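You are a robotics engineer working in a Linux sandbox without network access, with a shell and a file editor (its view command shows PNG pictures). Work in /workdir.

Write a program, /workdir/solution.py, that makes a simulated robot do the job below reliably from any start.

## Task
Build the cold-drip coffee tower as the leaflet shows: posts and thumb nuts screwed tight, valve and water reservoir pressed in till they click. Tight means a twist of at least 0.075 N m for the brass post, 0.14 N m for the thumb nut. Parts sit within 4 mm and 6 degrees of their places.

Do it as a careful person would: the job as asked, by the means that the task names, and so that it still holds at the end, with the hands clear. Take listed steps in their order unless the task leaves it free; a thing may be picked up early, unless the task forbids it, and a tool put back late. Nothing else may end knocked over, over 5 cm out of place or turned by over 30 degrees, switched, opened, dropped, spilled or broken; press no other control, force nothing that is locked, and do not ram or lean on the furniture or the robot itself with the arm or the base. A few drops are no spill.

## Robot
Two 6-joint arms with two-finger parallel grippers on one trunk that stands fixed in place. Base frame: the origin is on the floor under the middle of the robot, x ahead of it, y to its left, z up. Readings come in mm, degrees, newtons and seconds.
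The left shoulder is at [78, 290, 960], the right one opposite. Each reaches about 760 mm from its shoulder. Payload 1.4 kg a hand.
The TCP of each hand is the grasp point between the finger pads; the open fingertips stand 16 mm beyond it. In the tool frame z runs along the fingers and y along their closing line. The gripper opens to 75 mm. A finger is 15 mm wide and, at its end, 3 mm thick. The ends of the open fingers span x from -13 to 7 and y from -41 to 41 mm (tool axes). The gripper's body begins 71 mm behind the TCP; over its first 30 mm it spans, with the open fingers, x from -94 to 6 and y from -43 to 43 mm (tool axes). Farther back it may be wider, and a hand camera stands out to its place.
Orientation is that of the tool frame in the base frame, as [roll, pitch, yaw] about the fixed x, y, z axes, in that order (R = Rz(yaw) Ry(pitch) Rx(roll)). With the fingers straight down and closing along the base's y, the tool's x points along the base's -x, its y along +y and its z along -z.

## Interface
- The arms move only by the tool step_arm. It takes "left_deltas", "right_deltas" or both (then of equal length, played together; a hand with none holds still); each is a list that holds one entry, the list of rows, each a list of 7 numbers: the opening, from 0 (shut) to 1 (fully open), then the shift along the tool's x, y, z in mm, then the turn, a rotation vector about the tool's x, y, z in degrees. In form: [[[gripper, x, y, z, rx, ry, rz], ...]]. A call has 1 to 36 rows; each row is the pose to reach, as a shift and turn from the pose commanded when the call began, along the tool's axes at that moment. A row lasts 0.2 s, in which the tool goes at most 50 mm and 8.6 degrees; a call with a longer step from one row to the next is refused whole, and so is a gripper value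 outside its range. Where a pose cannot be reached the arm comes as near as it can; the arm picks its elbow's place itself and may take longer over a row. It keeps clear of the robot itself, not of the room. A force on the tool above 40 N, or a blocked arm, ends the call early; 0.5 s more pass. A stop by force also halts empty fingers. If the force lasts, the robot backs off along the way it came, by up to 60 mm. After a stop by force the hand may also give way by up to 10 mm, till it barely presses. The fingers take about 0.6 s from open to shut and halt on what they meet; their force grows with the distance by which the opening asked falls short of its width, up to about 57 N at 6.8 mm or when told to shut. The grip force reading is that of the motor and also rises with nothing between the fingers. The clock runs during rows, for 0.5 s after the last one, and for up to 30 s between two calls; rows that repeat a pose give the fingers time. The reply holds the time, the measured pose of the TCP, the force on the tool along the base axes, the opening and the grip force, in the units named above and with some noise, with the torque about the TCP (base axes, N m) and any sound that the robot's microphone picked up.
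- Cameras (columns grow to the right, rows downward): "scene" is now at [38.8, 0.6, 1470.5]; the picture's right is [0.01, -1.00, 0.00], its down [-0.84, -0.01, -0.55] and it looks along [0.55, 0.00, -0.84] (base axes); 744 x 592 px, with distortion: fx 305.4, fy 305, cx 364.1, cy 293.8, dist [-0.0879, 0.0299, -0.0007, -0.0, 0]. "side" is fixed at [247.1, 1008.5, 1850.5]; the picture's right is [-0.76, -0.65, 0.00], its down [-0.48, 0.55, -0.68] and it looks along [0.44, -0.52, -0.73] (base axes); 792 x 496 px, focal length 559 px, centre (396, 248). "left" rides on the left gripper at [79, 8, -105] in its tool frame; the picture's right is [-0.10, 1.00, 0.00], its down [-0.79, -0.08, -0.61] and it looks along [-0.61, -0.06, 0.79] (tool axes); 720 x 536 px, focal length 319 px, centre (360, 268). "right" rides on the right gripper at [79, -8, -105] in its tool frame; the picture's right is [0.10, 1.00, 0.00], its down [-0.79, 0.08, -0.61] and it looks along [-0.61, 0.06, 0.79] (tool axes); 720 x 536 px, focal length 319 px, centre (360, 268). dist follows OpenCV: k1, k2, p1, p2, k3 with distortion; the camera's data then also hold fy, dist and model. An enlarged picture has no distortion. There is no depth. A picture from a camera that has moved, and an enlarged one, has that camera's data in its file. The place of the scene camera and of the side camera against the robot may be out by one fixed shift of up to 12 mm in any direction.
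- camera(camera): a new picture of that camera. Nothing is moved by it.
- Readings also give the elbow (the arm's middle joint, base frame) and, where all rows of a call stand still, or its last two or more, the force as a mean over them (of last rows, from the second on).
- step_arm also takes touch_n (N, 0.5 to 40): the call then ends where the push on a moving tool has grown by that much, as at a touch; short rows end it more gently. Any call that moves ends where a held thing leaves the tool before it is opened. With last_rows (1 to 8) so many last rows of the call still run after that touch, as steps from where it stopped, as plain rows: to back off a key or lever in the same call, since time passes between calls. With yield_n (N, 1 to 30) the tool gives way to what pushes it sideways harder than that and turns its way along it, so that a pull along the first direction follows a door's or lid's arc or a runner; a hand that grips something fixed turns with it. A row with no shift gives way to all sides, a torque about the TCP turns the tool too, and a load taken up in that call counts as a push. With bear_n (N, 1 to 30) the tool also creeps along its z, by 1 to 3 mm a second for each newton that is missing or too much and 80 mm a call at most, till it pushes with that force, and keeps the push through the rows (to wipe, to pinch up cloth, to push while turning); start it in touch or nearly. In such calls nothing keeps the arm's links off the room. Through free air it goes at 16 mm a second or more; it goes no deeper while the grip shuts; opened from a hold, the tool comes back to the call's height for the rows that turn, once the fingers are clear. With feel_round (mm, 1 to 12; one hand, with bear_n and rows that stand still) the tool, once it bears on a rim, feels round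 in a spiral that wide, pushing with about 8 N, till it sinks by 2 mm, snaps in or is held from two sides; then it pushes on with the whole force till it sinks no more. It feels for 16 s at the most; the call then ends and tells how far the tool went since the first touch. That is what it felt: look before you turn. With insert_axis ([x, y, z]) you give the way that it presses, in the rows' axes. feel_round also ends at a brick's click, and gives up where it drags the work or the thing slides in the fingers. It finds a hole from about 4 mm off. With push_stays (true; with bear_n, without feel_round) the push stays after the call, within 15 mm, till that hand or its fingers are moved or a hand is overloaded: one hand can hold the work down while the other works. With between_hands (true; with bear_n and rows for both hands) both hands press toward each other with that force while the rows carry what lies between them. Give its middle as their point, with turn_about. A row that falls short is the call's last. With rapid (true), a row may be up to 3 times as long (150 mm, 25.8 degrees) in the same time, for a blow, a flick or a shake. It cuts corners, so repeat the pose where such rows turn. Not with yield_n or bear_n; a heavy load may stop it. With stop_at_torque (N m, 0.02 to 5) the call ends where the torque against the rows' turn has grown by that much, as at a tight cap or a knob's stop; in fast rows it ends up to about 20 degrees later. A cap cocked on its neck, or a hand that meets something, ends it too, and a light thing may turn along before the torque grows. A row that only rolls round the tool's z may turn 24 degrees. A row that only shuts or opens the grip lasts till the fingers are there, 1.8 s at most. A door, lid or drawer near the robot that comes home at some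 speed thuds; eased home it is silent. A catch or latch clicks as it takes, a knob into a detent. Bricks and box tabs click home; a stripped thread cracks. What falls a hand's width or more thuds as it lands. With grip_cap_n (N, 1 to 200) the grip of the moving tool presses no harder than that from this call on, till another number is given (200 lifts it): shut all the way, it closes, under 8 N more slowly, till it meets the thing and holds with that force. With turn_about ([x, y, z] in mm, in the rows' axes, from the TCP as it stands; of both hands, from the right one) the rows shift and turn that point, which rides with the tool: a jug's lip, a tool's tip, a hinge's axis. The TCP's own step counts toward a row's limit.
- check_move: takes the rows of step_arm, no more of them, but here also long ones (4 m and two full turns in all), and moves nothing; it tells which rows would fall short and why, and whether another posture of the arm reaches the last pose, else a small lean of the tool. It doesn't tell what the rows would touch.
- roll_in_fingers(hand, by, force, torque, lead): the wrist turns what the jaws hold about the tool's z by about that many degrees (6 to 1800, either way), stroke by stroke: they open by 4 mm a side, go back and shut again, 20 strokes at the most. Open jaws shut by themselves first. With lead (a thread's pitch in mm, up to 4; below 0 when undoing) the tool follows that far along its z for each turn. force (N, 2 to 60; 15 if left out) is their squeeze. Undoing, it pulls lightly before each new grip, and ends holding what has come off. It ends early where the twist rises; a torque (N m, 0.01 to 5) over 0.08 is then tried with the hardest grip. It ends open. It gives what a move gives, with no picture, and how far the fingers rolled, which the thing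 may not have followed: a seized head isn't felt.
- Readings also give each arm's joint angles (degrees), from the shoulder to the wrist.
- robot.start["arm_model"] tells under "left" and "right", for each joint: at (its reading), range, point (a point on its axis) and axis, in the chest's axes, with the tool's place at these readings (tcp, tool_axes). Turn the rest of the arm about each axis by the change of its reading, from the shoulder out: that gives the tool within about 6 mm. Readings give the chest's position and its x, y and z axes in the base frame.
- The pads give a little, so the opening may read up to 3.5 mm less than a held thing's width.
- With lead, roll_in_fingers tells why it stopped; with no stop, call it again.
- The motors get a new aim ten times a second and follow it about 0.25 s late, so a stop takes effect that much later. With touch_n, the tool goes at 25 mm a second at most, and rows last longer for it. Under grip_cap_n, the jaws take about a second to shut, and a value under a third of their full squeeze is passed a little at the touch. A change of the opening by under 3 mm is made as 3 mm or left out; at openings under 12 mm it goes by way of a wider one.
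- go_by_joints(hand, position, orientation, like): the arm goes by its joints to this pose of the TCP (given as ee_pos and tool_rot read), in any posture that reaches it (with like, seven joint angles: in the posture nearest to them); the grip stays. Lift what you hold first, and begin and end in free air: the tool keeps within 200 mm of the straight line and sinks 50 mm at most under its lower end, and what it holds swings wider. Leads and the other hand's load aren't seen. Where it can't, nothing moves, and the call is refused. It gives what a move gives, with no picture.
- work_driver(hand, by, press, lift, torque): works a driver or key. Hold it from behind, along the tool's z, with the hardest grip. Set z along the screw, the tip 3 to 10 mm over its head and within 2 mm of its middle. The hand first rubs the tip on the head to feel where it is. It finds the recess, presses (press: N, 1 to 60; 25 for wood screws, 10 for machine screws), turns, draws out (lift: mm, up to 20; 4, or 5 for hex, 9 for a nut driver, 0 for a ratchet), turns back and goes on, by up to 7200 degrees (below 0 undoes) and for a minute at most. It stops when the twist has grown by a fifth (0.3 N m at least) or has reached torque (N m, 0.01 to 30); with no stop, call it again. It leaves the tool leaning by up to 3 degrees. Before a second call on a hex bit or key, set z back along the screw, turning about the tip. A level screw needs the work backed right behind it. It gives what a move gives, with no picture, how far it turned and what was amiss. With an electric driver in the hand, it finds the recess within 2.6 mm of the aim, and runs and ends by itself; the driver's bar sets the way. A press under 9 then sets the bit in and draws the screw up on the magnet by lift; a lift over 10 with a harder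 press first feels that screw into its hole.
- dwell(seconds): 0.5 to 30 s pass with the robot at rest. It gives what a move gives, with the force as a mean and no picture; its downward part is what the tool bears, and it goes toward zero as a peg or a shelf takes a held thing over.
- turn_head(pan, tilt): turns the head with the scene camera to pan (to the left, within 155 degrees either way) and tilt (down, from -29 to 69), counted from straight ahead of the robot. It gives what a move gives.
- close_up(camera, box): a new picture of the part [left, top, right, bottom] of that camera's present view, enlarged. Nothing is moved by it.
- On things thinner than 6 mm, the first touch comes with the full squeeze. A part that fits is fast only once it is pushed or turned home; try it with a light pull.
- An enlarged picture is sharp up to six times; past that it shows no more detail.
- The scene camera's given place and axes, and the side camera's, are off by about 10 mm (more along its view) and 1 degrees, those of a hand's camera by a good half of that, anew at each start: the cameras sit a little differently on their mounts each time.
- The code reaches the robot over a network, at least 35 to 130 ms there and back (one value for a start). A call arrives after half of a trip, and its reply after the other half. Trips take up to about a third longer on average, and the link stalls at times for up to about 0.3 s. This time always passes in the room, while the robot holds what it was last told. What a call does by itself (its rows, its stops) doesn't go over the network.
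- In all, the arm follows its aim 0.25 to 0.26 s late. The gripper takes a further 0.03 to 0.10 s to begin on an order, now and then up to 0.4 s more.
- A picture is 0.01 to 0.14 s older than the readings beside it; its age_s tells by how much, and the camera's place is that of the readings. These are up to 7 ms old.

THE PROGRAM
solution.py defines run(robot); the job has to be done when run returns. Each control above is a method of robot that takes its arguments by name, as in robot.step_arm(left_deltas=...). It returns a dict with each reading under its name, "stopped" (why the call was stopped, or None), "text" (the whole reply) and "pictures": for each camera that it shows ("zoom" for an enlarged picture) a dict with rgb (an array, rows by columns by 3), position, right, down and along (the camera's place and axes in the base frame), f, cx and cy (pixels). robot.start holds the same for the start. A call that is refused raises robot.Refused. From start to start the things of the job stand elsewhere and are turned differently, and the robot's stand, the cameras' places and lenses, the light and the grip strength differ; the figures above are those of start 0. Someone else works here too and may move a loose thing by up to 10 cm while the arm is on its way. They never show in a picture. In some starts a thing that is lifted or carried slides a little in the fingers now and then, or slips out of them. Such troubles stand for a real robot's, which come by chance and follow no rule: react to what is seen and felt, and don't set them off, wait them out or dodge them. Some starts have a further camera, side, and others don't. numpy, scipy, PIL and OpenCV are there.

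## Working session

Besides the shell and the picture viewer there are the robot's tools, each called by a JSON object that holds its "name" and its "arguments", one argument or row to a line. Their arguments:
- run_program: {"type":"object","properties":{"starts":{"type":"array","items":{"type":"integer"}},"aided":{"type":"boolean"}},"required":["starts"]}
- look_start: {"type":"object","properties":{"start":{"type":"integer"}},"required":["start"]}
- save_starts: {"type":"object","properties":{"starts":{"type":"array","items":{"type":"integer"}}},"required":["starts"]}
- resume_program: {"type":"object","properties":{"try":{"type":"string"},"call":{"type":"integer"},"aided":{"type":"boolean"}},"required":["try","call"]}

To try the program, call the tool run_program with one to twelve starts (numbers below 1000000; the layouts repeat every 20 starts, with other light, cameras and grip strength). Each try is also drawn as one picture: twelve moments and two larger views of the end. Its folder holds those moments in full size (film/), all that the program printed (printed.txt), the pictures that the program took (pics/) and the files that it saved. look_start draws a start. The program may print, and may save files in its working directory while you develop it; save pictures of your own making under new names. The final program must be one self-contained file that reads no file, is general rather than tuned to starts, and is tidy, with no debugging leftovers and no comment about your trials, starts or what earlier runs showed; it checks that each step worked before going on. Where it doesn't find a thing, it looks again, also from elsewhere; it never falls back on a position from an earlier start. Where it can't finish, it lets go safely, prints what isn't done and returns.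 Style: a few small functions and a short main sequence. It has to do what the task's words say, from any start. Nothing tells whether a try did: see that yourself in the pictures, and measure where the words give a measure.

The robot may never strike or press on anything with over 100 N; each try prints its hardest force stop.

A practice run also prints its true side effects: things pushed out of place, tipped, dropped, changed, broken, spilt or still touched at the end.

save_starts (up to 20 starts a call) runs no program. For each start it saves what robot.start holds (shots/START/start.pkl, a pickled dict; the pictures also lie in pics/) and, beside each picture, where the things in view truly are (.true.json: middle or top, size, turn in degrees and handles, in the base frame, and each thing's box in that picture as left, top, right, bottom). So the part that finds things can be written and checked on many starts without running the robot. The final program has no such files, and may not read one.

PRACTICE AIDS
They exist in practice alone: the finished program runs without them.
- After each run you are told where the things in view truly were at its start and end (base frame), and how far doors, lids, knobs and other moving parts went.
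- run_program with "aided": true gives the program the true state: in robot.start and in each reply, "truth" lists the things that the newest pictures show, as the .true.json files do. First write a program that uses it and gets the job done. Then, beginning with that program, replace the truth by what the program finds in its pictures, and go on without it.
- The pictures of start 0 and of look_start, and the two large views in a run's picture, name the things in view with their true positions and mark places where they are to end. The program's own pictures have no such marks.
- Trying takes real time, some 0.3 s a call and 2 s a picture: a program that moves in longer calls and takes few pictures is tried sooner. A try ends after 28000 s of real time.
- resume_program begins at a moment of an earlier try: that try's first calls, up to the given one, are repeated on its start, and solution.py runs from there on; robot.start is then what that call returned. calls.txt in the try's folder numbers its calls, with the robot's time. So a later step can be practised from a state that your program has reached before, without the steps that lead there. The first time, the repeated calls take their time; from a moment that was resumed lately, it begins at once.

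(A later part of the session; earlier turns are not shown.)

```bash
cd /workdir; ls dev dev/src; wc dev/src/*.py dev/tower.py; cat solution.py; ls runs | tail -12
```

```text
dev:
__pycache__
ba.py
build.sh
cal_006_start1.pkl
cal_006_start10.pkl
cal_006_start13.pkl
cells
cells_old
collect.py
conf.py
dbg.py
dry.py
dry.sh
dry30.txt
dry_all.txt
dv.py
e1.py
e2.py
e3.py
e4.py
errs.pkl
exp1.py
exp2.py
exp3.py
exp4.py
exp5.py
kin.py
kin0.py
lab.py
mv.sh
src
st.py
sub.py
sv.sh
sv34.txt
t1.py
t10.py
t11.py
t12.py
t13.py
t14.py
t15.py
t16.py
t17.py
t18.py
t19.py
t2.py
t20.py
t21.py
t22.py
t23.py
t24.py
t25.py
t26.py
t3.py
t30.py
t31.py
t32.py
t33.py
t34.py
t35.py
t36.py
t37.py
t38.py
t4.py
t40.py
t41.py
t42.py
t43.py
t44.py
t45.py
t46.py
t47.py
t48.py
t5.py
t6.py
t7.py
t8.py
t9.py
tile.py
tower.py
tower_v1.py
tower_v2.py
true_reservoir.pkl
true_valve.pkl
truecams.pkl
truths.py

dev/src:
10_geometry.py
20_solids.py
25_parts.py
30_vision.py
40_arm.py
45_cell.py
50_grips.py
60_survey.py
70_handling.py
80_fastening.py
90_main.py
   180    790   5569 dev/src/10_geometry.py
   217   1169   9300 dev/src/20_solids.py
    77    791   5188 dev/src/25_parts.py
   201   1234  10055 dev/src/30_vision.py
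   225   1398  12164 dev/src/40_arm.py
   185   1274  10456 dev/src/45_cell.py
   165   1173   8413 dev/src/50_grips.py
   191   1297   9882 dev/src/60_survey.py
   309   1937  14613 dev/src/70_handling.py
   184   1170   9189 dev/src/80_fastening.py
    69    315   2718 dev/src/90_main.py
  2003  12548  97547 dev/tower.py
  4006  25096 195094 total
import sys
sys.path.insert(0,'/workdir/dev')
from exp3 import run
026_start21
027_start28
028_start41
028_start53
028_start54
029_start53
030_start44
030_start45
030_start50
031_start51
031_start52
031_start55
```

```bash
cd /workdir/dev; cat src/10_geometry.py src/20_solids.py src/25_parts.py
```

```text
"""Builds the cold-drip coffee tower. Lengths are in mm, angles in degrees, forces in N.

Every part is a known solid whose edges are fitted to the pictures. The same fit tells where
the hands truly are, so each grasp and each insertion is lined up by sight and checked by sight.
"""
import collections
import contextlib
import functools
import itertools

import cv2
import numpy as np
from scipy.optimize import least_squares
from scipy.spatial import ConvexHull
from scipy.spatial.transform import Rotation

TABLE = 740.0
UP = np.array([0.0, 0.0, 1.0])
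DICE = np.random.default_rng(0)


class Trouble(Exception):
    """A step did not work out."""


class NoWay(Trouble):
    """No free path was found."""


# ---------------------------------------------------------------- geometry

def unit(v):
    v = np.asarray(v, float)
    return v / np.maximum(np.linalg.norm(v, axis=-1, keepdims=True), 1e-12)


def length(v):
    return np.linalg.norm(v, axis=-1)


def first(row):
    return row[0]


def turn(vector):
    """Rotation matrix of a rotation vector."""
    return cv2.Rodrigues(np.radians(np.asarray(vector, float)))[0]


def turn_vector(R):
    return Rotation.from_matrix(R[..., :3, :3]).as_rotvec(degrees=True)


def rot(axis, angle):
    return turn(np.eye(3)["xyz".index(axis)] * angle)


def pose(R=np.eye(3), p=(0, 0, 0)):
    T = np.eye(4)
    T[:3, :3], T[:3, 3] = R, p
    return T


def shift(*p):
    return pose(p=np.ravel(p))


def inv(T):
    return pose(T[:3, :3].T, -T[:3, :3].T @ T[:3, 3])


def apply(T, points):
    return np.asarray(points, float) @ T[:3, :3].T + T[:3, 3]


def about(point, R):
    """The rotation R about a point."""
    return pose(R, point - R @ point)


def blend(A, B, share):
    R = turn(share * turn_vector(B[:3, :3] @ A[:3, :3].T)) @ A[:3, :3]
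    return pose(R, A[:3, 3] + share * (B[:3, 3] - A[:3, 3]))


def angle_between(a, b):
    return np.degrees(np.arccos(np.clip(unit(a) @ unit(b), -1, 1)))


def swing(a, b):
    """The smallest rotation that takes direction a to direction b."""
    return turn(unit(np.cross(a, b)) * angle_between(a, b))


def bearing(v):
    return np.degrees(np.arctan2(v[1], v[0]))


def wrap(angle, period=360):
    return (angle + period / 2) % period - period / 2


# ---------------------------------------------------------------- arm kinematics

JOINT_LOW = np.array([-148, -88, 2, -88, 2, -118.0])
JOINT_HIGH = np.array([173, 118, 175, 88, 178, 118.0])
JOINT_LEVERS = np.array([10, 10, 8, 5, 4, 2.5])  # about the most mm that the hand moves for a degree
UPPER_ARM, FOREARM, WRIST_LINK = 264.0, np.array([245.0, 0, 60.0]), 74.0
WRIST_IN_TOOL = np.array([-44.0, 0, -166.3])
FLANGE = pose(rot("y", 90)) @ shift(-WRIST_IN_TOOL)
CAMERA_IN_TOOL = np.array([79.5, 0, -104.8])


def arm_root(side):
    return np.array([60.0, 300.0 * side, 960.0])


def link_frames(side, q):
    """Frames of the six links and of the tool; side is 1 for left, -1 for right."""
    steps = [("z", -side * q[0], arm_root(side)), ("y", q[1], (20, 0, 0)),
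             ("y", q[2] - 90, (0, 0, UPPER_ARM)), ("y", q[3], FOREARM),
             ("z", side * (q[4] - 90), (WRIST_LINK, 0, 0)), ("x", -side * q[5], (0, 0, 0))]
    links = [pose(rot(axis, angle), offset) for axis, angle, offset in steps] + [FLANGE]
    return list(itertools.accumulate(links, np.matmul))


def forward(side, q):
    return link_frames(side, q)[-1]


def joint_axes(side, frames):
    signed = zip(frames, (2, 1, 1, 1, 2, 0), (-side, 1, 1, 1, side, -side))
    return np.array([sign * F[:3, k] for F, k, sign in signed])


def jacobian(side, q, point=None):
    """Shift of a point on the tool (mm) and its turn (radians), per radian of each joint."""
    frames = link_frames(side, q)
    axes = joint_axes(side, frames)
    point = frames[-1][:3, 3] if point is None else point
    return np.vstack([np.cross(axes, point - np.array(frames)[:6, :3, 3]).T, axes.T])


def inverse(side, T):
    """Joint angles for a tool pose, or None when it is out of reach."""
    wrist = apply(T, WRIST_IN_TOOL) - arm_root(side)
    L = rot("z", -bearing(wrist)) @ T[:3, :3] @ FLANGE[:3, :3].T
    pitch, yaw = np.arctan2(-L[2, 0], L[0, 0]), np.arcsin(np.clip(L[1, 0], -1, 1))
    r = length(wrist[:2]) - 20 - WRIST_LINK * np.cos(pitch)
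    z = wrist[2] + WRIST_LINK * np.sin(pitch)
    a, b, d = UPPER_ARM, length(FOREARM), np.hypot(r, z)
    if not a - b < d < a + b:
        return None
    shoulder = np.arctan2(r, z) - np.arccos((a * a + d * d - b * b) / (2 * a * d))
    elbow = np.arccos((d * d - a * a - b * b) / (2 * a * b)) + np.arctan2(FOREARM[2], FOREARM[0])
    q = [0, shoulder, elbow, pitch - shoulder - elbow, side * yaw, side * np.arctan2(L[1, 2], L[1, 1])]
    return np.degrees(q) + [-side * bearing(wrist), 0, 0, 90, 90, 0]


def joint_margin(q):
    """How far a posture is from the joint limits and from the stretched arm."""
    return -99.0 if q is None else min((q - JOINT_LOW).min(), (JOINT_HIGH - q).min(), (q[2] - 22) / 2)


def span(change):
    """About how many mm the hand moves for a change of posture."""
    return length(change * JOINT_LEVERS)


def densely(postures, step):
    """The postures, with more between them about every step mm."""
    legs = [np.linspace(a, b, int(span(b - a) / step) + 2)[1:] for a, b in zip(postures, postures[1:])]
    return np.vstack([postures[0]] + legs)


def tool_pose(p, heading, dip, roll=0):
    """The tool at p, pointing toward a heading and dip degrees below the horizontal."""
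    return pose(rot("z", heading) @ rot("y", 90 + dip) @ rot("z", roll), p)


# ---------------------------------------------------------------- solids

class Solid:
    """A flat figure (an outline, then its holes) swept into space, with a signed distance map."""

    def __init__(self, loops, at):
        self.loops, self.at = [np.array(loop, float) for loop in loops], at
        low, high = self.loops[0].min(0), self.loops[0].max(0)
        self.cell = max(0.2, (high - low).max() / 600)
        self.corner = low - 12
        mask = np.zeros(np.ceil((high + 12 - self.corner) / self.cell).astype(int)[::-1], np.uint8)
        for k, loop in enumerate(self.loops):
            cv2.fillPoly(mask, [np.round((loop - self.corner) / self.cell).astype(np.int32)], int(k == 0))
        outside, inside = (cv2.distanceTransform(m, cv2.DIST_L2, 5) for m in (1 - mask, mask))
        self.field = (outside - np.maximum(inside - 1, 0)) * self.cell

    def flat_distance(self, a, b):
        u, v = (a - self.corner[0]) / self.cell, (b - self.corner[1]) / self.cell
        cu, cv = np.clip(u, 0, self.field.shape[1] - 1), np.clip(v, 0, self.field.shape[0] - 1)
        near = self.field[(cv + 0.5).astype(int), (cu + 0.5).astype(int)]
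        return near + np.hypot(u - cu, v - cv) * self.cell


def along(a, b, step):
    """Evenly spread points between a and b, with the line's direction at each."""
    n = int(length(np.subtract(b, a)) / step + 0.6)
    points = a + np.outer((np.arange(n) + 0.5) / max(n, 1), np.subtract(b, a))
    return np.hstack([points, np.tile(unit(np.subtract(b, a)), (n, 1))])


def corners(loop):
    """Each vertex of a loop with the one after it, and whether the loop bends sharply there."""
    for before, here, after in zip(np.roll(loop, 1, 0), loop, np.roll(loop, -1, 0)):
        yield here, after, angle_between(here - before, after - here) > 32


class Lathe(Solid):
    """A solid of revolution about z; the profile (radius, height) runs anticlockwise."""

    def __init__(self, profile, at=np.eye(4)):
        super().__init__([profile], at)
        (_, z0), (r, z1) = self.loops[0].min(0), self.loops[0].max(0)
        self.box = np.array([[-r, -r, z0], [r, r, z1]])

    def distance(self, P):
        return self.flat_distance(np.hypot(P[..., 0], P[..., 1]), P[..., 2])

    def edges(self, eye, step):
        """Rows of point and tangent on the rims, and on the outline as seen from the eye."""
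        rows = []
        for (r, z), (r2, z2), sharp in corners(self.loops[0]):
            if sharp and r > 1:
                a = np.linspace(0, 2 * np.pi, max(10, int(6.3 * r / step)), endpoint=False)
                rows.append(np.c_[r * np.cos(a), r * np.sin(a), z + 0 * a, -np.sin(a), np.cos(a), 0 * a])
            if z2 != z and max(r, r2) > 1:
                cosine = (r + (r2 - r) / (z2 - z) * (eye[2] - z)) / max(length(eye[:2]), 1e-6)
                for sign in (-1, 1) if abs(cosine) < 1 else ():
                    a = np.arctan2(eye[1], eye[0]) + sign * np.arccos(cosine)
                    ray = np.array([np.cos(a), np.sin(a), 0])
                    rows.append(along(r * ray + z * UP, r2 * ray + z2 * UP, step * 0.7))
        return np.vstack(rows)


class Slab(Solid):
    """A flat figure in x and y, extruded from z0 to z1."""

    def __init__(self, loops, z0, z1, at=np.eye(4)):
        super().__init__(loops, at)
        self.box = np.array([[*self.loops[0].min(0), z0], [*self.loops[0].max(0), z1]])

    def distance(self, P):
        a = self.flat_distance(P[..., 0], P[..., 1])
        b = np.maximum(self.box[0, 2] - P[..., 2], P[..., 2] - self.box[1, 2])
        return np.minimum(np.maximum(a, b), 0) + np.hypot(np.maximum(a, 0), np.maximum(b, 0))

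    def edges(self, eye, step):
        rows, (z0, z1) = [], self.box[:, 2]
        for loop in self.loops:
            closed = np.vstack([loop, loop[:1]])
            run = np.r_[0, np.cumsum(length(np.diff(closed, axis=0)))]
            n = max(12, int(run[-1] / step))
            s = (np.arange(n) + 0.5) * run[-1] / n
            x, y = (np.interp(s, run, closed[:, k]) for k in (0, 1))
            tangent = unit(np.diff(closed, axis=0))[np.searchsorted(run, s) - 1]
            rows += [np.c_[x, y, z + 0 * s, tangent, 0 * s] for z in (z0, z1)]
            rows += [along(np.r_[p, z0], np.r_[p, z1], step) for p, _, sharp in corners(loop) if sharp]
        return np.vstack(rows)


class Hull:
    """A convex solid that only hides things and takes up room."""

    def __init__(self, points):
        self.at, self.planes = np.eye(4), np.unique(ConvexHull(points).equations.round(5), axis=0)
        self.box = np.array([np.min(points, 0), np.max(points, 0)], float)

    def distance(self, P):
        return (P @ self.planes[:, :3].T + self.planes[:, 3]).max(-1)


class Balls:
    """A cluster of spheres, given as rows of centre and radius."""

    def __init__(self, rows):
        self.at, self.rows = np.eye(4), np.array(rows, float)
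        centres, radii = self.rows[:, :3], self.rows[:, 3:]
        self.box = np.array([(centres - radii).min(0), (centres + radii).max(0)])

    def distance(self, P):
        return (length(P[..., None, :] - self.rows[:, :3]) - self.rows[:, 3]).min(-1)


class Wire:
    """A line of edges that takes up no room."""

    def __init__(self, points):
        self.at, self.points = np.eye(4), np.array(points, float)
        self.box = np.array([self.points.min(0), self.points.max(0)])

    def distance(self, P):
        return np.full(P.shape[:-1], np.inf)

    def edges(self, eye, step):
        return np.vstack([along(a, b, step / 2) for a, b in zip(self.points, self.points[1:])])


@functools.cache
def skin(solid):
    """Rows of point and radius that cover a solid's surface, for measuring its distance from others."""
    if isinstance(solid, Balls):
        return solid.rows
    step = np.clip(np.ptp(solid.box, axis=0).prod() ** (1 / 3) / 3, 7, 20)
    axes = [np.linspace(low, high, int((high - low) / step) + 2) for low, high in solid.box.T]
    P = np.stack(np.meshgrid(*axes), -1).reshape(-1, 3)
    P = P[np.abs(solid.distance(P) - 0.25 * step) < 0.5 * step]
    for _ in range(4):
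        normal = unit(np.stack([solid.distance(P + d) - solid.distance(P - d) for d in np.eye(3) / 2], -1))
        P = P - normal * solid.distance(P)[:, None]
    return np.c_[apply(solid.at, P), np.zeros(len(P))]


def cuboid(x0, x1, y0, y1, z0, z1):
    return list(itertools.product((x0, x1), (y0, y1), (z0, z1)))


def arc(x, y, r, a0=0, a1=352.5):
    a = np.radians(np.linspace(a0, a1, int(abs(a1 - a0) / 7.5) + 2))
    return np.c_[x + r * np.cos(a), y + r * np.sin(a)]


def rectangle(x0, x1, y0, y1):
    return [(x0, y0), (x1, y0), (x1, y1), (x0, y1)]


class Body:
    """A rigid thing made of solids. T is its pose in its parent, or in the room if it has none."""

    def __init__(self, name, solids=(), T=None, parent=None):
        self.name, self.solids, self.T, self.parent = name, list(solids), T, parent

    @property
    def world(self):
        return self.T if self.parent is None else self.parent.world @ self.T

    @property
    def middle(self):
        solid = self.solids[0]
        return apply(self.world @ solid.at, solid.box.mean(0))

    def at(self, T):
        return Body(self.name, self.solids, T)

    def chain(self):
        return [self] + (self.parent.chain() if self.parent else [])

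    def attach(self, parent):
        self.T, self.parent = self.world if parent is None else inv(parent.world) @ self.world, parent

    def skin(self, margin=0):
        rows = np.vstack([skin(solid) for solid in self.solids])
        return np.c_[apply(self.world, rows[:, :3]), rows[:, 3] + margin]

    def distance(self, points, limit=130):
        """Distance of each point from the body, as far as the limit."""
        found, world = np.full(len(points), float(limit)), self.world
        for solid in self.solids:
            P = apply(inv(world @ solid.at), points)
            near = ((P > solid.box[0] - limit) & (P < solid.box[1] + limit)).all(1)
            if near.any():
                found[near] = np.minimum(found[near], solid.distance(P[near]))
        return found

    def edges(self, eye, step):
        rows = []
        for solid in self.solids:
            T = self.world @ solid.at
            local = solid.edges(apply(inv(T), eye), step)
            rows.append(np.hstack([apply(T, local[:, :3]), local[:, 3:] @ T[:3, :3].T]))
        return np.vstack(rows)

    def hides(self, points, eye, margin):
        """Which of the points lie behind this body, grown by a margin, as seen from the eye."""
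        hidden = np.zeros(len(points), bool)
        for solid in self.solids:
            back = inv(self.world @ solid.at)
            P = apply(back, points)
            ray = apply(back, eye) - P
            D = unit(ray) + 1e-9
            ends = (solid.box[:, None] + np.array([-1, 1])[:, None, None] * max(margin, 0) - P) / D
            t0, t1 = np.maximum(ends.min(0).max(1), 0), np.minimum(ends.max(0).min(1), length(ray) - 45)
            hit = np.flatnonzero((t1 > t0) & ~hidden)
            if len(hit):
                t = t0[hit, None] + (t1 - t0)[hit, None] * np.linspace(0.02, 0.99, 40) ** 1.3
                hidden[hit] = solid.distance(P[hit, None] + t[..., None] * D[hit, None]).min(1) < margin
        return hidden


# ---------------------------------------------------------------- the parts

POST_SPAN = 75.0
BASE_TOP, BLOCK_TOP = 20.0, 24.0


def shelf(half_width, disc, hole, eye):
    a, r = np.degrees(np.arcsin(half_width / disc)), 9
    half = np.vstack([arc(90 - r, r - half_width, r, -90, 0), arc(90 - r, half_width - r, r, 0, 90),
                      arc(0, 0, disc, a, 180 - a)])
    holes = [arc(0, 0, hole), arc(POST_SPAN, 0, eye), arc(-POST_SPAN, 0, eye)]
    return [Slab([np.vstack([half, -half])] + holes, 0, 12)]


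STUD = [(0, 0), (2.9, 0), (2.9, 10), (2.1, 11), (0, 11)]
SHAPES = {
    "base": [Slab([rectangle(-94.8, 94.8, -49.7, 49.7)], 6, BASE_TOP - 0.3),
             Lathe(rectangle(33.2, 37.7, 0, 5.8), shift(0, 0, BASE_TOP)),
             Lathe(STUD, shift(POST_SPAN, 0, BASE_TOP)), Lathe(STUD, shift(-POST_SPAN, 0, BASE_TOP)),
             Slab([rectangle(-93, 93, -48, 48)], 0, 9)],
    "block": [Slab([rectangle(-110, 110, -65, 65), arc(-70, 25, 8.5), arc(-75, -40, 7.1)], 0, BLOCK_TOP)],
    "wide shelf": shelf(15, 36, 18.2, 6.2),
    "narrow shelf": shelf(15, 28, 7.2, 3.7),
    "post": [Lathe([(0, 0), (7.9, 0), (7.9, 90), (5.5, 90), (5.5, 204.5), (2.9, 206.3), (2.9, 223), (2.1, 224), (0, 224)])],
    "flask": [Lathe([(0, 0), (29.5, 0), (32, 4), (32, 36), (18.7, 59), (19.5, 59), (19.5, 66), (18.7, 66), (22, 75),
                     (19.5, 75), (16.5, 66), (0, 40)])],
    "chamber": [Lathe([(0, 0), (16, 0), (17.5, 1.5), (17.5, 16), (26, 16), (26, 66), (23, 66), (23, 19), (0, 19)])],
    "filter": [Lathe([(0, 0), (21.5, 0), (21.5, 4), (2.8, 4), (2.8, 24), (5.5, 24), (5.5, 38), (0, 38)])],
    "spreader": [Lathe([(0, 0), (21.6, 0), (21.6, 7), (27, 7), (27, 19), (23.4, 19), (23.4, 9), (0, 9)])],
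    "nut": [Lathe([(0, 0), (10.9, 0), (10.9, 17.6), (7.2, 23.1), (0, 23.1)])],
    "valve": [Lathe([(0, 0), (1.8, 0), (6.5, 8.5), (6.5, 22), (15.8, 22), (15.8, 48), (9.5, 48), (8.2, 46), (8.2, 30), (0, 30)])],
    "reservoir": [Lathe([(0, 0), (7, 0), (7, 15), (16, 15), (29, 29), (29, 85), (26, 85), (26, 32), (0, 20)])],
    "cover": [Lathe([(0, 0), (25, 0), (25, 7), (30, 7), (30, 12), (8, 12), (8, 27), (6, 29), (0, 29)])],
}
WEIGHTS = {"post": 1.0, "flask": 0.8, "reservoir": 0.6}
TINTS = {"base": (-22, 19, 3), "block": (32, 12, 7), "wide shelf": (5, 34, 26), "narrow shelf": (-14, 21, 5), "post": (0, 23, 36),
         "flask": (7, 2, -8), "chamber": (-9, 19, 19), "filter": (26, 9, -15), "spreader": (20, 10, -6), "nut": (-30, 12, -3),
         "valve": (9, 18, 37), "reservoir": (19, 2, -24), "cover": (-26, 19, 6)}  # Lab colours, less the table's
PEGS = {"post": [(20, 35, BLOCK_TOP), (85, 35, BLOCK_TOP)], "nut": [(10, -40, BLOCK_TOP), (75, -40, BLOCK_TOP)],
        "valve": [(-75, -40, 2)], "reservoir": [(-70, 25, 9)]}  # where the block has room for parts

# The furniture, measured from the front left corner of the table top: x into the table, y to the left.
TABLE_EDGES = [Wire([(300, 0, 0), (0, 0, 0), (0, -548.5, 0), (300, -849, 0)]), Wire([(0, 0, -26), (0, -548.5, -26), (300, -849, -26)])]
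SHEET, BRACE = pose(rot("y", -60.5), (-93, 0, 0)), [(-94, 0), (84, 0), (24, 213)]
FURNITURE = {
    "table": [Hull([(x, y, z) for x, y in ((0, 0), (0, -549), (594, -1145), (1160, -1145), (1160, 0)) for z in (0, -25)])],
    "counter": [Hull(cuboid(27, 1200, 0, 600, 148, 180)), Hull(cuboid(60, 1200, 12, 600, -300, 150)),
                Hull(cuboid(400, 900, 55, 550, 180, 420)), Hull(cuboid(65, 130, 150, 285, 180, 355))],
    "leaflet": [Slab([rectangle(0, 303, -210, 210)], 0, 2, SHEET), Slab([rectangle(-94, 93, -210, 210)], 0, 2)]
    + [Slab([BRACE], y - 1, y + 1, pose(rot("x", 90))) for y in (-126, 126)],
}
LEAFLETS = [shift(495, -217, 0), pose(rot("z", 180), (495, -665, 0))]  # where to look for them


# ---------------------------------------------------------------- the robot's shape

def finger(side):
    """One finger, with its inner face at y = 0. A section is its z, least and greatest x, and thickness."""
    sections = [(15.5, -7.5, 6.8, 3), (-15, -30, 7, 8), (-37, -47, 7, 18), (-50, -93, 7, 24), (-78, -93, 7, 26)]
    return [Hull([p for z, x0, x1, thick in pair for p in cuboid(x0, x1, 0, side * thick, z, z)])
            for pair in zip(sections, sections[1:])]


FINGER_OUTLINE = np.array([(-45.3, 0.7, -40.1), (-33.5, 1.1, -19.4), (-16.7, 0, -0.1), (-4, 0, 14), (5.9, 0.2, 14.7),
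                           (6.7, 2.7, 14.6), (6.8, 7.5, -12.7), (7.1, 16.5, -34.8), (7.4, 23, -51.2)])
FINGERS, FINGERTIP = [finger(1), finger(-1)], np.array([6.0, 0, 15])
PALM = [Hull(cuboid(-94, 6, -43, 43, -101, -71)),
        Balls([(x, 0, -118, 13) for x in (0, 20, 40, 60)] + [(87, y, -116, 19) for y in (-7, 7)] + [(-92, 0, -96, 22)])]
LINKS = [[Balls([(0, 0, -45, 50), (20, 0, 0, 52)])],
         [Balls([(0, 0, z, 44) for z in range(44, 264, 44)])],
         [Balls([(0, 0, 0, 52)] + [(x, 0, 60, 40) for x in range(45, 245, 40)])],
         [Balls([(0, 0, 0, 47), (40, 0, 60, 40), (74, 0, 50, 36), (74, 0, 72, 42)])],
         [Balls([(x, 0, 0, 37) for x in (-15, 15, 45)])]]
TRUNK = [Hull(cuboid(-90, 165, -400, 400, 840, 895)), Hull(cuboid(-100, -20, -40, 40, 890, 1500)),
         Hull(cuboid(-100, 70, -70, 70, 1400, 1520))]
```

```bash
cd /workdir/dev; cat src/30_vision.py src/40_arm.py
```

```text
# ---------------------------------------------------------------- fitting edges to pictures

Match = collections.namedtuple("Match", "points share")


def given_pose(picture):
    R = np.array([picture["right"], picture["down"], picture["along"]], float).T
    return pose(Rotation.from_matrix(R).as_matrix(), picture["position"])


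def lookup(image, u, v):
    return cv2.remap(image, np.float32(u), np.float32(v), cv2.INTER_LINEAR, borderMode=cv2.BORDER_REPLICATE)


class View:
    """A picture without distortion, and the camera (a Body) that took it."""

    def __init__(self, picture, camera):
        self.camera, self.f = camera, picture["f"]
        self.centre = np.array([picture["cx"], picture["cy"]]) - 0.5
        self.rgb = np.ascontiguousarray(picture["rgb"], np.uint8)
        self.size = np.array(self.rgb.shape[1::-1])
        lab = cv2.cvtColor(np.float32(self.rgb) / 255, cv2.COLOR_RGB2Lab)
        self.lab = cv2.GaussianBlur(lab, (0, 0), 0.8)
        self.grain = max(np.median(length(np.gradient(self.lab[::4], axis=1))), 0.25)
        self.levels = {}

    def project(self, points):
        P = apply(inv(self.camera.world), points)
        return self.centre + self.f * P[..., :2] / np.maximum(P[..., 2:], 1.0)

    def point_at(self, pixel, height):
        """The point at this height that a pixel shows."""
        C = self.camera.world
        ray = C[:3, :3] @ np.r_[(pixel - self.centre) / self.f, 1]
        return C[:3, 3] + ray * (height - C[2, 3]) / min(ray[2], -0.05)

    def scale(self, point):
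        """Pixels per mm at a point."""
        return self.f / np.maximum(apply(inv(self.camera.world), point)[..., 2], 20.0)

    def shows(self, points, border=5):
        pixels = self.project(points)
        return ((pixels > border) & (pixels < self.size - border - 1)).all(-1)

    def colour(self, points):
        shown = self.shows(points)
        return np.median(lookup(self.lab, *self.project(points[shown | ~shown.any()]).T[:, None])[0], 0)

    def directions(self, level):
        """Edge direction at each pixel of the reduced picture, as a doubled angle of length 0 to 1."""
        if level not in self.levels:
            lab = cv2.resize(self.lab, None, fx=1 / level, fy=1 / level, interpolation=cv2.INTER_AREA)
            gy, gx = np.gradient(cv2.GaussianBlur(lab, (0, 0), 0.6), axis=(0, 1))
            total = (gx * gx + gy * gy).sum(2) + (1.2 + 1.5 * self.grain) ** 2
            self.levels[level] = np.dstack([(gx * gx - gy * gy).sum(2) / total, (2 * gx * gy).sum(2) / total])
        return self.levels[level]

    def erase(self, body):
        """Keeps the coarse search from taking a body's edges for another's."""
        for pixel in np.round((Outline(self, body, []).pixels + 0.5) / 4 - 0.5).astype(int):
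            cv2.circle(self.directions(4), pixel, 1, (0, 0), -1)


class Outline:
    """The edges of a body that a view should show, and where the picture has edges near them."""

    def __init__(self, view, body, others):
        self.view, self.body = view, body
        eye = view.camera.world[:3, 3]
        self.extent = length(np.ptp(body.solids[0].box, axis=0))
        rows = body.edges(eye, max(3.5 / view.scale(body.middle), 1.0 + self.extent / 110))
        rows = rows[view.shows(rows[:, :3])]
        rows = rows[~body.hides(rows[:, :3], eye, -0.25)]
        for other in others:
            if other is not body and len(rows):
                rows = rows[~other.hides(rows[:, :3], eye, 0.4 if other.name in SHAPES else 1.5)]
        self.local = apply(inv(body.world), rows[:, :3])
        self.pixels = view.project(rows[:, :3])
        self.scale = view.scale(rows[:, :3])
        tangent = unit(view.project(rows[:, :3] + 0.1 * rows[:, 3:]) - self.pixels)
        self.normal = tangent[:, ::-1] * [1, -1]

    def __len__(self):
        return len(self.local)

    def votes(self, reach):
        """How well the edges match for each shift of up to reach pixels, and the grid's step."""
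        level = int(np.clip(reach / 12, 1, 4))
        field, n = self.view.directions(level), int(reach / level) + 1
        at = np.round((self.pixels + 0.5) / level - 0.5).astype(int)
        low, high = at.min(0), at.max(0)
        template = np.zeros((*(high - low + 1)[::-1], 2), np.float32)
        nx, ny = self.normal.T
        np.add.at(template, tuple((at - low).T[::-1]), np.c_[nx * nx - ny * ny, 2 * nx * ny] / len(at))
        padded = cv2.copyMakeBorder(field, n, n + 1, n, n + 1, cv2.BORDER_CONSTANT)
        window = padded[low[1]:high[1] + 2 * n + 1, low[0]:high[0] + 2 * n + 1]
        return cv2.matchTemplate(window, template, cv2.TM_CCORR), level

    def match_whole(self, reach):
        """Aims every edge at the best common shift."""
        score, level = self.votes(max(reach * np.median(self.scale), 4))
        n = len(score) // 2
        offsets = np.stack(np.meshgrid(*[np.arange(-n, n + 1)] * 2), -1)
        best = np.unravel_index(np.argmax(score * (1 - 0.2 * (length(offsets) / n) ** 2)), score.shape)
        self.offsets = (self.normal @ (offsets[best] * level))[:, None]
        self.strength = np.full_like(self.offsets, np.clip(score[best] * 2 - 0.3, 0.01, 1) * min(1, 60 / len(self)))

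    def match_each(self, reach):
        """Finds the three strongest picture edges across each edge point."""
        n = int(np.clip(reach * np.median(self.scale), 3, 24)) + 2
        across, strip = np.arange(-n, n + 1), 0
        for slide in (-2, -1, 0, 1, 2):
            at = self.pixels + slide * self.normal[:, ::-1] * [1, -1]
            strip += lookup(self.view.lab, *(at[:, k, None] + self.normal[:, k, None] * across for k in (0, 1))) / 5
        slope = length(np.gradient(strip, axis=1))
        left, mid, right = slope[:, :-2], slope[:, 1:-1], slope[:, 2:]
        peak = np.where((mid >= left) & (mid > right), mid, 0)
        place = across[1:-1] + 0.5 * (right - left) / np.maximum(2 * mid - left - right, 1e-6)
        best = np.argsort(-peak, axis=1)[:, :3]
        peak = np.take_along_axis(peak, best, 1)
        self.offsets = np.clip(np.take_along_axis(place, best, 1), -n, n)
        self.strength = peak ** 3 / (peak ** 3 + (0.9 + 1.5 * self.view.grain) ** 3)

    def errors(self, slack):
        """World points, their distances (pixels) from the likeliest edges, and the trust in each."""
        points = apply(self.body.world, self.local)
        moved = ((self.view.project(points) - self.pixels) * self.normal).sum(1)
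        error = moved[:, None] - self.offsets
        trust = self.strength / (1 + (error / np.hypot(slack * self.scale, 0.7)[:, None]) ** 2) ** 2
        pick = np.arange(len(self)), trust.argmax(1)
        return points, error[pick], trust[pick]

    def gradient(self, points):
        """Change of each error for a shift of its world point."""
        C = self.view.camera.world
        P = apply(inv(C), points)
        depth = np.maximum(P[:, 2:], 1.0)
        inward = -(self.normal * P[:, :2]).sum(1, keepdims=True) / depth
        return np.hstack([self.normal, inward]) * self.view.f / depth @ C[:3, :3].T


class Unknown:
    """A body's pose as an unknown: it may shift (mm) and turn (degrees) by about spread, in its parent's axes."""

    def __init__(self, body, spread, pivot=None):
        self.body, self.start, self.spread = body, body.T.copy(), np.array(spread, float)
        self.pivot = body.T[:3, 3].copy() if pivot is None else np.array(pivot, float)
        self.value = np.zeros(6)

    def step(self, change):
        self.value += change
        move = self.value * self.spread
        self.body.T = shift(move[:3]) @ about(self.pivot, turn(move[3:])) @ self.start

    def jacobian(self, outline, points, gradient):
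        sign = (self.body in outline.body.chain()) - (self.body in outline.view.camera.chain())
        if not sign:
            return np.zeros((len(points), 6))
        F = self.body.parent.world if self.body.parent else np.eye(4)
        lever = points - apply(F, self.pivot + self.value[:3] * self.spread[:3])
        return sign * self.spread * np.hstack([gradient @ F[:3, :3], np.radians(np.cross(lever, gradient)) @ F[:3, :3]])


def solve(outlines, unknowns, slacks):
    """Robust Gauss-Newton steps, one for each slack (mm), that move the unknowns onto the matched edges."""
    for slack in slacks:
        H = np.eye(6 * len(unknowns))
        b = np.concatenate([u.value for u in unknowns])
        for outline in outlines:
            points, error, trust = outline.errors(slack)
            gradient = outline.gradient(points)
            J = np.hstack([u.jacobian(outline, points, gradient) for u in unknowns])
            weighted = J.T * trust / ((0.5 + 0.5 * slack) ** 2 * outline.scale ** 2 + 1.0)
            H += weighted @ J
            b = b + weighted @ error
        for unknown, change in zip(unknowns, np.linalg.solve(H, -b).reshape(-1, 6)):
            unknown.step(change)


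def fit(sightings, unknowns, others, reach):
    """Fits the unknown poses to pairs of view and body; tells how well each body's edges matched."""
    sightings = list(sightings)
    while True:
        outlines = [o for o in (Outline(view, body, others) for view, body in sightings) if len(o) >= 10]
        for outline in outlines:
            (outline.match_whole if reach > max(2.5, outline.extent / 50) else outline.match_each)(reach)
        solve(outlines, unknowns, np.geomspace(reach, reach / 4, 6))
        if reach <= 1.2:
            break
        reach = max(reach / 2.5, 2.5 if reach > 2.5 else 1.2)
    trust = {b: np.concatenate([[]] + [o.errors(0.9)[2] for o in outlines if o.body is b]) for _, b in sightings}
    return {b: Match(len(t), t.sum() / max(len(t), 1)) for b, t in trust.items()}


def agreement(matches, enough=250, unseen=0.0):
    """The share of all expected edge points that were found; those short of enough count as unseen."""
    points = sum(m.points for m in matches.values())
    return (sum(m.points * m.share for m in matches.values()) + unseen * max(enough - points, 0)) / max(points, enough)


# ---------------------------------------------------------------- an arm

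LINK_WEIGHTS = np.array([0, 12.8, 8.8, 4.4, 3.9, 6.9])
LINK_CENTRES = [(0, 0, 0), (0, 0, 132), (122, 0, 30), (74, 0, 0), (35, 0, 0), (90, 0, -5)]
STIFFNESS = np.array([1.4, 1.4, 1.4, 0.17, 0.17, 0.17])  # N m for each degree that a motor trails its command
FLEX = np.array([0.04, 0.048, 0.031, 0.23, 0.25, 0.23])  # degrees that a link bends beyond its motor, per N m
PLAY, DRAG = 0.12, np.array([0.5, 0.5, 0.5, 0.02, 0.02, 0.02])  # a link's play, and the torque that makes it trail
FRICTION, LOAD_FRICTION = np.array([0.25, 0.25, 0.2, 0.3, 0.3, 0.3]), np.array([0, 0.05, 0.05, 0.2, 0.2, 0])
ERROR_SPREAD = np.array([[10, 10, 1.5, 0.2, 0.2, 1],  # the arm's place against the scene camera's map
                         [0.4, 0.4, 0.4, 4, 3, 3],  # offsets of the joints
                         [0, 0.006, 0.006, 0.03, 0.04, 0],  # more flex
                         [12, 6, 4, 0.3, 0.7, 0.4]])  # skew
SKEW_LIMIT = 11.3


def moments(side, q, points, forces):
    """Torque (N m) of each force, at its point, about each joint."""
    frames = link_frames(side, q)
    levers = np.asarray(points)[:, None] - np.array(frames)[:6, :3, 3]
    return (np.cross(levers, np.asarray(forces)[:, None]) * joint_axes(side, frames)).sum(2) / 1000


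def own_weight(side, q):
    centres = [apply(F, centre) for F, centre in zip(link_frames(side, q), LINK_CENTRES)]
    return np.tril(moments(side, q, centres, np.outer(LINK_WEIGHTS, -UP))).sum(0)


def row_counts(side, path, pace):
    """How many rows each leg of a path takes at up to pace mm, and a fifth as many degrees, a row."""
    poses = np.array([forward(side, q) for q in path])
    turns = length(turn_vector(poses[:-1, :3, :3].transpose(0, 2, 1) @ poses[1:, :3, :3]))
    return np.max([length(np.diff(poses[:, :3, 3], axis=0)), 5 * turns, 5 * np.abs(np.diff(path, axis=0)).max(1)], 0) / pace


def eased(side, path, pace):
    """One posture for each row along a path, with a soft start and stop."""
    run = np.r_[0, np.cumsum(row_counts(side, path, pace) + 1e-6)]
    count = int(run[-1]) + 3
    speed = np.r_[np.minimum(1, (np.minimum(np.arange(count), np.arange(count)[::-1]) + 0.5) / 2), 0]
    return list(np.array([np.interp(np.cumsum(speed) / speed.sum() * run[-1], run, joint) for joint in np.transpose(path)]).T)


class Arm:
    """An arm's shape, its true posture, and commands that make up for its soft and sticky joints."""

    def __init__(self, robot, name, side):
        self.robot, self.name, self.side = robot, name, side
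        self.frame = Body("frame", T=np.eye(4))
        self.links = [Body("link", solids, parent=self.frame) for solids in LINKS]
        self.hand = Body("hand", PALM, parent=self.frame)
        self.fingers = [Body("finger", solids, parent=self.hand) for solids in FINGERS]
        self.errors, self.samples = np.zeros((4, 6)), []
        self.way, self.sag, self.drag = np.zeros(6), np.array([0, -0.2, -0.35, 0, 0, 0]), np.zeros(6)
        self.opening, self.held, self.push, self.heard, self.partner = 75.0, None, 0.0, "", None
        self.command = self.read_joints(robot.start)
        self.camera = Body(name, T=inv(forward(side, self.command)) @ given_pose(robot.start["pictures"][name]), parent=self.hand)
        self.absorb(robot.start)

    @property
    def bodies(self):
        return self.links + [self.hand] + self.fingers

    @property
    def root(self):
        return pose(turn(self.errors[0, 3:]), self.errors[0, :3] + TABLE * UP) @ shift(-TABLE * UP)

    def read_joints(self, reply):
        """The joint angles, with their rounding refined by the tool's position."""
        q = np.delete(reply[self.name + "_joint angles"], 2)
        J = np.radians(jacobian(self.side, q)[:3])
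        return q + J.T @ np.linalg.solve(J @ J.T + 20 * np.eye(3), reply[self.name + "_ee_pos"] - forward(self.side, q)[:3, 3])

    def load_torques(self, q, push):
        """The torques from the held part's weight, and from pushing down with it or with the fingertips."""
        point = FINGERTIP if self.held is None else apply(inv(self.hand.world), self.held.middle)
        weight = 0 if self.held is None else WEIGHTS.get(self.held.name, 0.3)
        return moments(self.side, q, [apply(forward(self.side, q), point)], [(push - weight) * UP])[0]

    def skew(self, reading):
        """The part of the joints' error that acts like a shift and turn of the whole arm."""
        twist = np.r_[self.errors[3, :3], np.radians(self.errors[3, 3:])]
        change = np.degrees(np.linalg.solve(jacobian(self.side, reading, arm_root(self.side)), twist))
        return change * SKEW_LIMIT / max(length(change), SKEW_LIMIT)

    def give(self, torques, way):
        """The part of the joints' error that comes from offset, bending and play."""
        torques = torques - DRAG * way
        return self.errors[1] + (FLEX + self.errors[2]) * torques + PLAY * np.tanh(torques / 0.05)

    def true_posture(self, reading, torques, way):
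        return reading + self.skew(reading) + self.give(torques, way)

    def reading_for(self, q, give, rounds=6):
        reading = q - give
        for _ in range(rounds):
            reading = q - give - self.skew(reading)
        return reading

    def lead(self, torques):
        """Degrees by which each joint's command has to be ahead of it, in the way that it moves."""
        return self.sag + self.way * (FRICTION + LOAD_FRICTION * np.abs(torques) + self.drag)

    def absorb(self, reply):
        self.reading, self.gap = self.read_joints(reply), reply[self.name + "_finger_gap"]
        self.twist = reply[self.name + "_ft_torque"][2]
        weight = own_weight(self.side, self.reading + self.errors[1])
        self.yielded = self.reading - self.command + self.lead(weight)
        self.torques = weight + STIFFNESS * (self.yielded - np.clip(self.yielded, -0.3, 0.3))
        self.posture = self.true_posture(self.reading, self.torques, self.way)
        self.show(self.posture, self.gap)

    def show(self, q, gap):
        """Puts the arm's bodies into a posture."""
        frames = link_frames(self.side, q)
        for body, T in zip(self.bodies, frames[:5] + [frames[6], shift(0, gap / 2, 0), shift(0, -gap / 2, 0)]):
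            body.T = T

    def posture_for(self, T, margin=1.0):
        q = inverse(self.side, inv(self.frame.T) @ T)
        return q if self.margin(q) >= margin else None

    def margin(self, q):
        """The joint margin of a posture and, near the limits, of its reading too."""
        margin = joint_margin(q)
        return min(margin, joint_margin(self.reading_for(q, self.errors[1], 1))) if -2 < margin < 14 else margin

    def learn(self):
        """Refits the arm's errors to all poses in which the hand was seen, the present one included."""
        def misfit(scaled):
            self.errors = scaled.reshape(4, 6) * ERROR_SPREAD
            root = self.root
            E = np.array([inv(seen) @ root @ forward(self.side, self.true_posture(*state)) for *state, seen in self.samples])
            off = forward(self.side, self.true_posture(q, own_weight(self.side, q), np.zeros(6))) - truest
            return np.r_[E[:, :3, 3].ravel() / 0.7, turn_vector(E).ravel() / 0.15, off[:3, 3] / 1.5, scaled]

        truest = tool_pose((420, 300 * self.side, 810), 0, 85)  # where the readings are nearest to the truth
        q = inverse(self.side, truest)
        self.samples.append((self.reading, self.torques, self.way.copy(), self.hand.world))
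        start = (self.errors / np.maximum(ERROR_SPREAD, 1e-9)).ravel()
        misfit(least_squares(misfit, start, loss="soft_l1", f_scale=1.5, xtol=1e-3, ftol=1e-3).x)
        self.frame.T, self.posture = self.root, self.true_posture(self.reading, self.torques, self.way)
        self.show(self.posture, self.gap)

    def send(self, postures, push=0.0, openings=None):
        """One row for each posture. A joint's command leads by its friction, in the way it moves, and by its load."""
        rows, origin, turning_point = [], inv(forward(self.side, self.command)), self.posture
        pushes = push if np.ndim(push) else np.linspace(self.push, push, len(postures) + 1)[1:]
        for q, self.push, self.opening in zip(postures, pushes, openings or itertools.repeat(self.opening)):
            self.way = np.where(np.abs(q - turning_point) * JOINT_LEVERS > 0.8, np.sign(q - turning_point), self.way)
            turning_point = np.where((q - turning_point) * self.way > 0, q, turning_point)
            load = self.load_torques(q, self.push)
            torques = own_weight(self.side, q) + load
            self.command = self.reading_for(q, self.give(torques, self.way)) + self.lead(torques) - load / STIFFNESS
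            rows.append(self.row(origin @ forward(self.side, self.command)))
        return self.step(rows)

    def row(self, move=np.eye(4)):
        return np.r_[self.opening / 75, move[:3, 3], turn_vector(move)].tolist()

    def step(self, rows, **options):
        reply = self.robot.step_arm(**{self.name + "_deltas": [rows]}, rapid=True, **options)
        self.absorb(reply)
        self.heard += str(reply.get("heard") or "")
        if reply["stopped"]:
            self.partner.absorb(reply)
            self.relax()
            self.partner.relax()
            raise Trouble(f"the {self.name} arm was stopped: {reply['stopped']}")
        if self.held and self.gap < 4:
            raise Trouble(f"the {self.held.name} has slipped out of the fingers")
        return reply

    def relax(self):
        """Commands the pose that the arm reads, so that it pushes nothing and the command is known again."""
        self.command, self.way, self.push = self.reading, np.zeros(6), 0.0
        T = forward(self.side, self.command)
        angles = Rotation.from_matrix(T[:3, :3]).as_euler("xyz", degrees=True)
        with contextlib.suppress(self.robot.Refused):
            self.absorb(self.robot.go_by_joints(hand=self.name, position=T[:3, 3].tolist(), orientation=angles.tolist(),
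                                                like=np.insert(self.command, 2, 0).tolist()))

    def follow(self, path, pace, free=False):
        """Moves through the postures at up to pace mm, and a fifth as many degrees, a row.

        A move in free air teaches the arm how far its joints trail.
        """
        path, pace, half = np.array([self.posture, *path]), np.broadcast_to(pace, len(path)), len(path) // 2
        counts = row_counts(self.side, path, pace)
        if half and (counts.sum() > 32 or counts @ pace > 5 * 170):
            self.follow(path[1:half + 1], pace[:half])
            return self.follow(path[half + 1:], pace[half:], free)
        self.send(eased(self.side, path, pace))
        if np.abs(self.yielded).max() > 12:
            self.relax()
            raise Trouble(f"the {self.name} arm is off its course")
        miss = np.clip(path[-1] - self.posture, -0.6, 0.6)
        telling = free & (((self.posture - path[0]) * self.way > 0.1) | (miss * self.way > 0))
        self.sag = np.clip(self.sag + 0.25 * miss * telling, -1.2, 1.2)
        self.drag = np.clip(self.drag + 0.25 * miss * telling * self.way, -0.5, 0.8)

    def glide(self, T, pace, free=False):
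        """Moves the tool straight to a pose."""
        start = self.hand.world
        count = int(max(length(T[:3, 3] - start[:3, 3]) / 8, length(turn_vector(inv(start) @ T)) / 4)) + 1
        path = [self.posture_for(blend(start, T, (k + 1) / count), -1) for k in range(count)]
        if any(q is None for q in path):
            raise Trouble(f"the {self.name} arm cannot reach that far")
        self.follow(path, pace, free)

    def home_in(self, T, pace):
        """Glides to a pose in free air, and corrects what that missed."""
        for _ in range(3):
            self.glide(T, pace, free=True)
            if length((T - self.hand.world)[:3, 3]) < 1.6:
                return

    def grip(self, force):
        self.opening = 0.0
        self.step([self.row()], grip_cap_n=force)

    def spread(self, opening):
        self.opening = min(opening, 75.0)
        self.step([self.row()], grip_cap_n=200)
```

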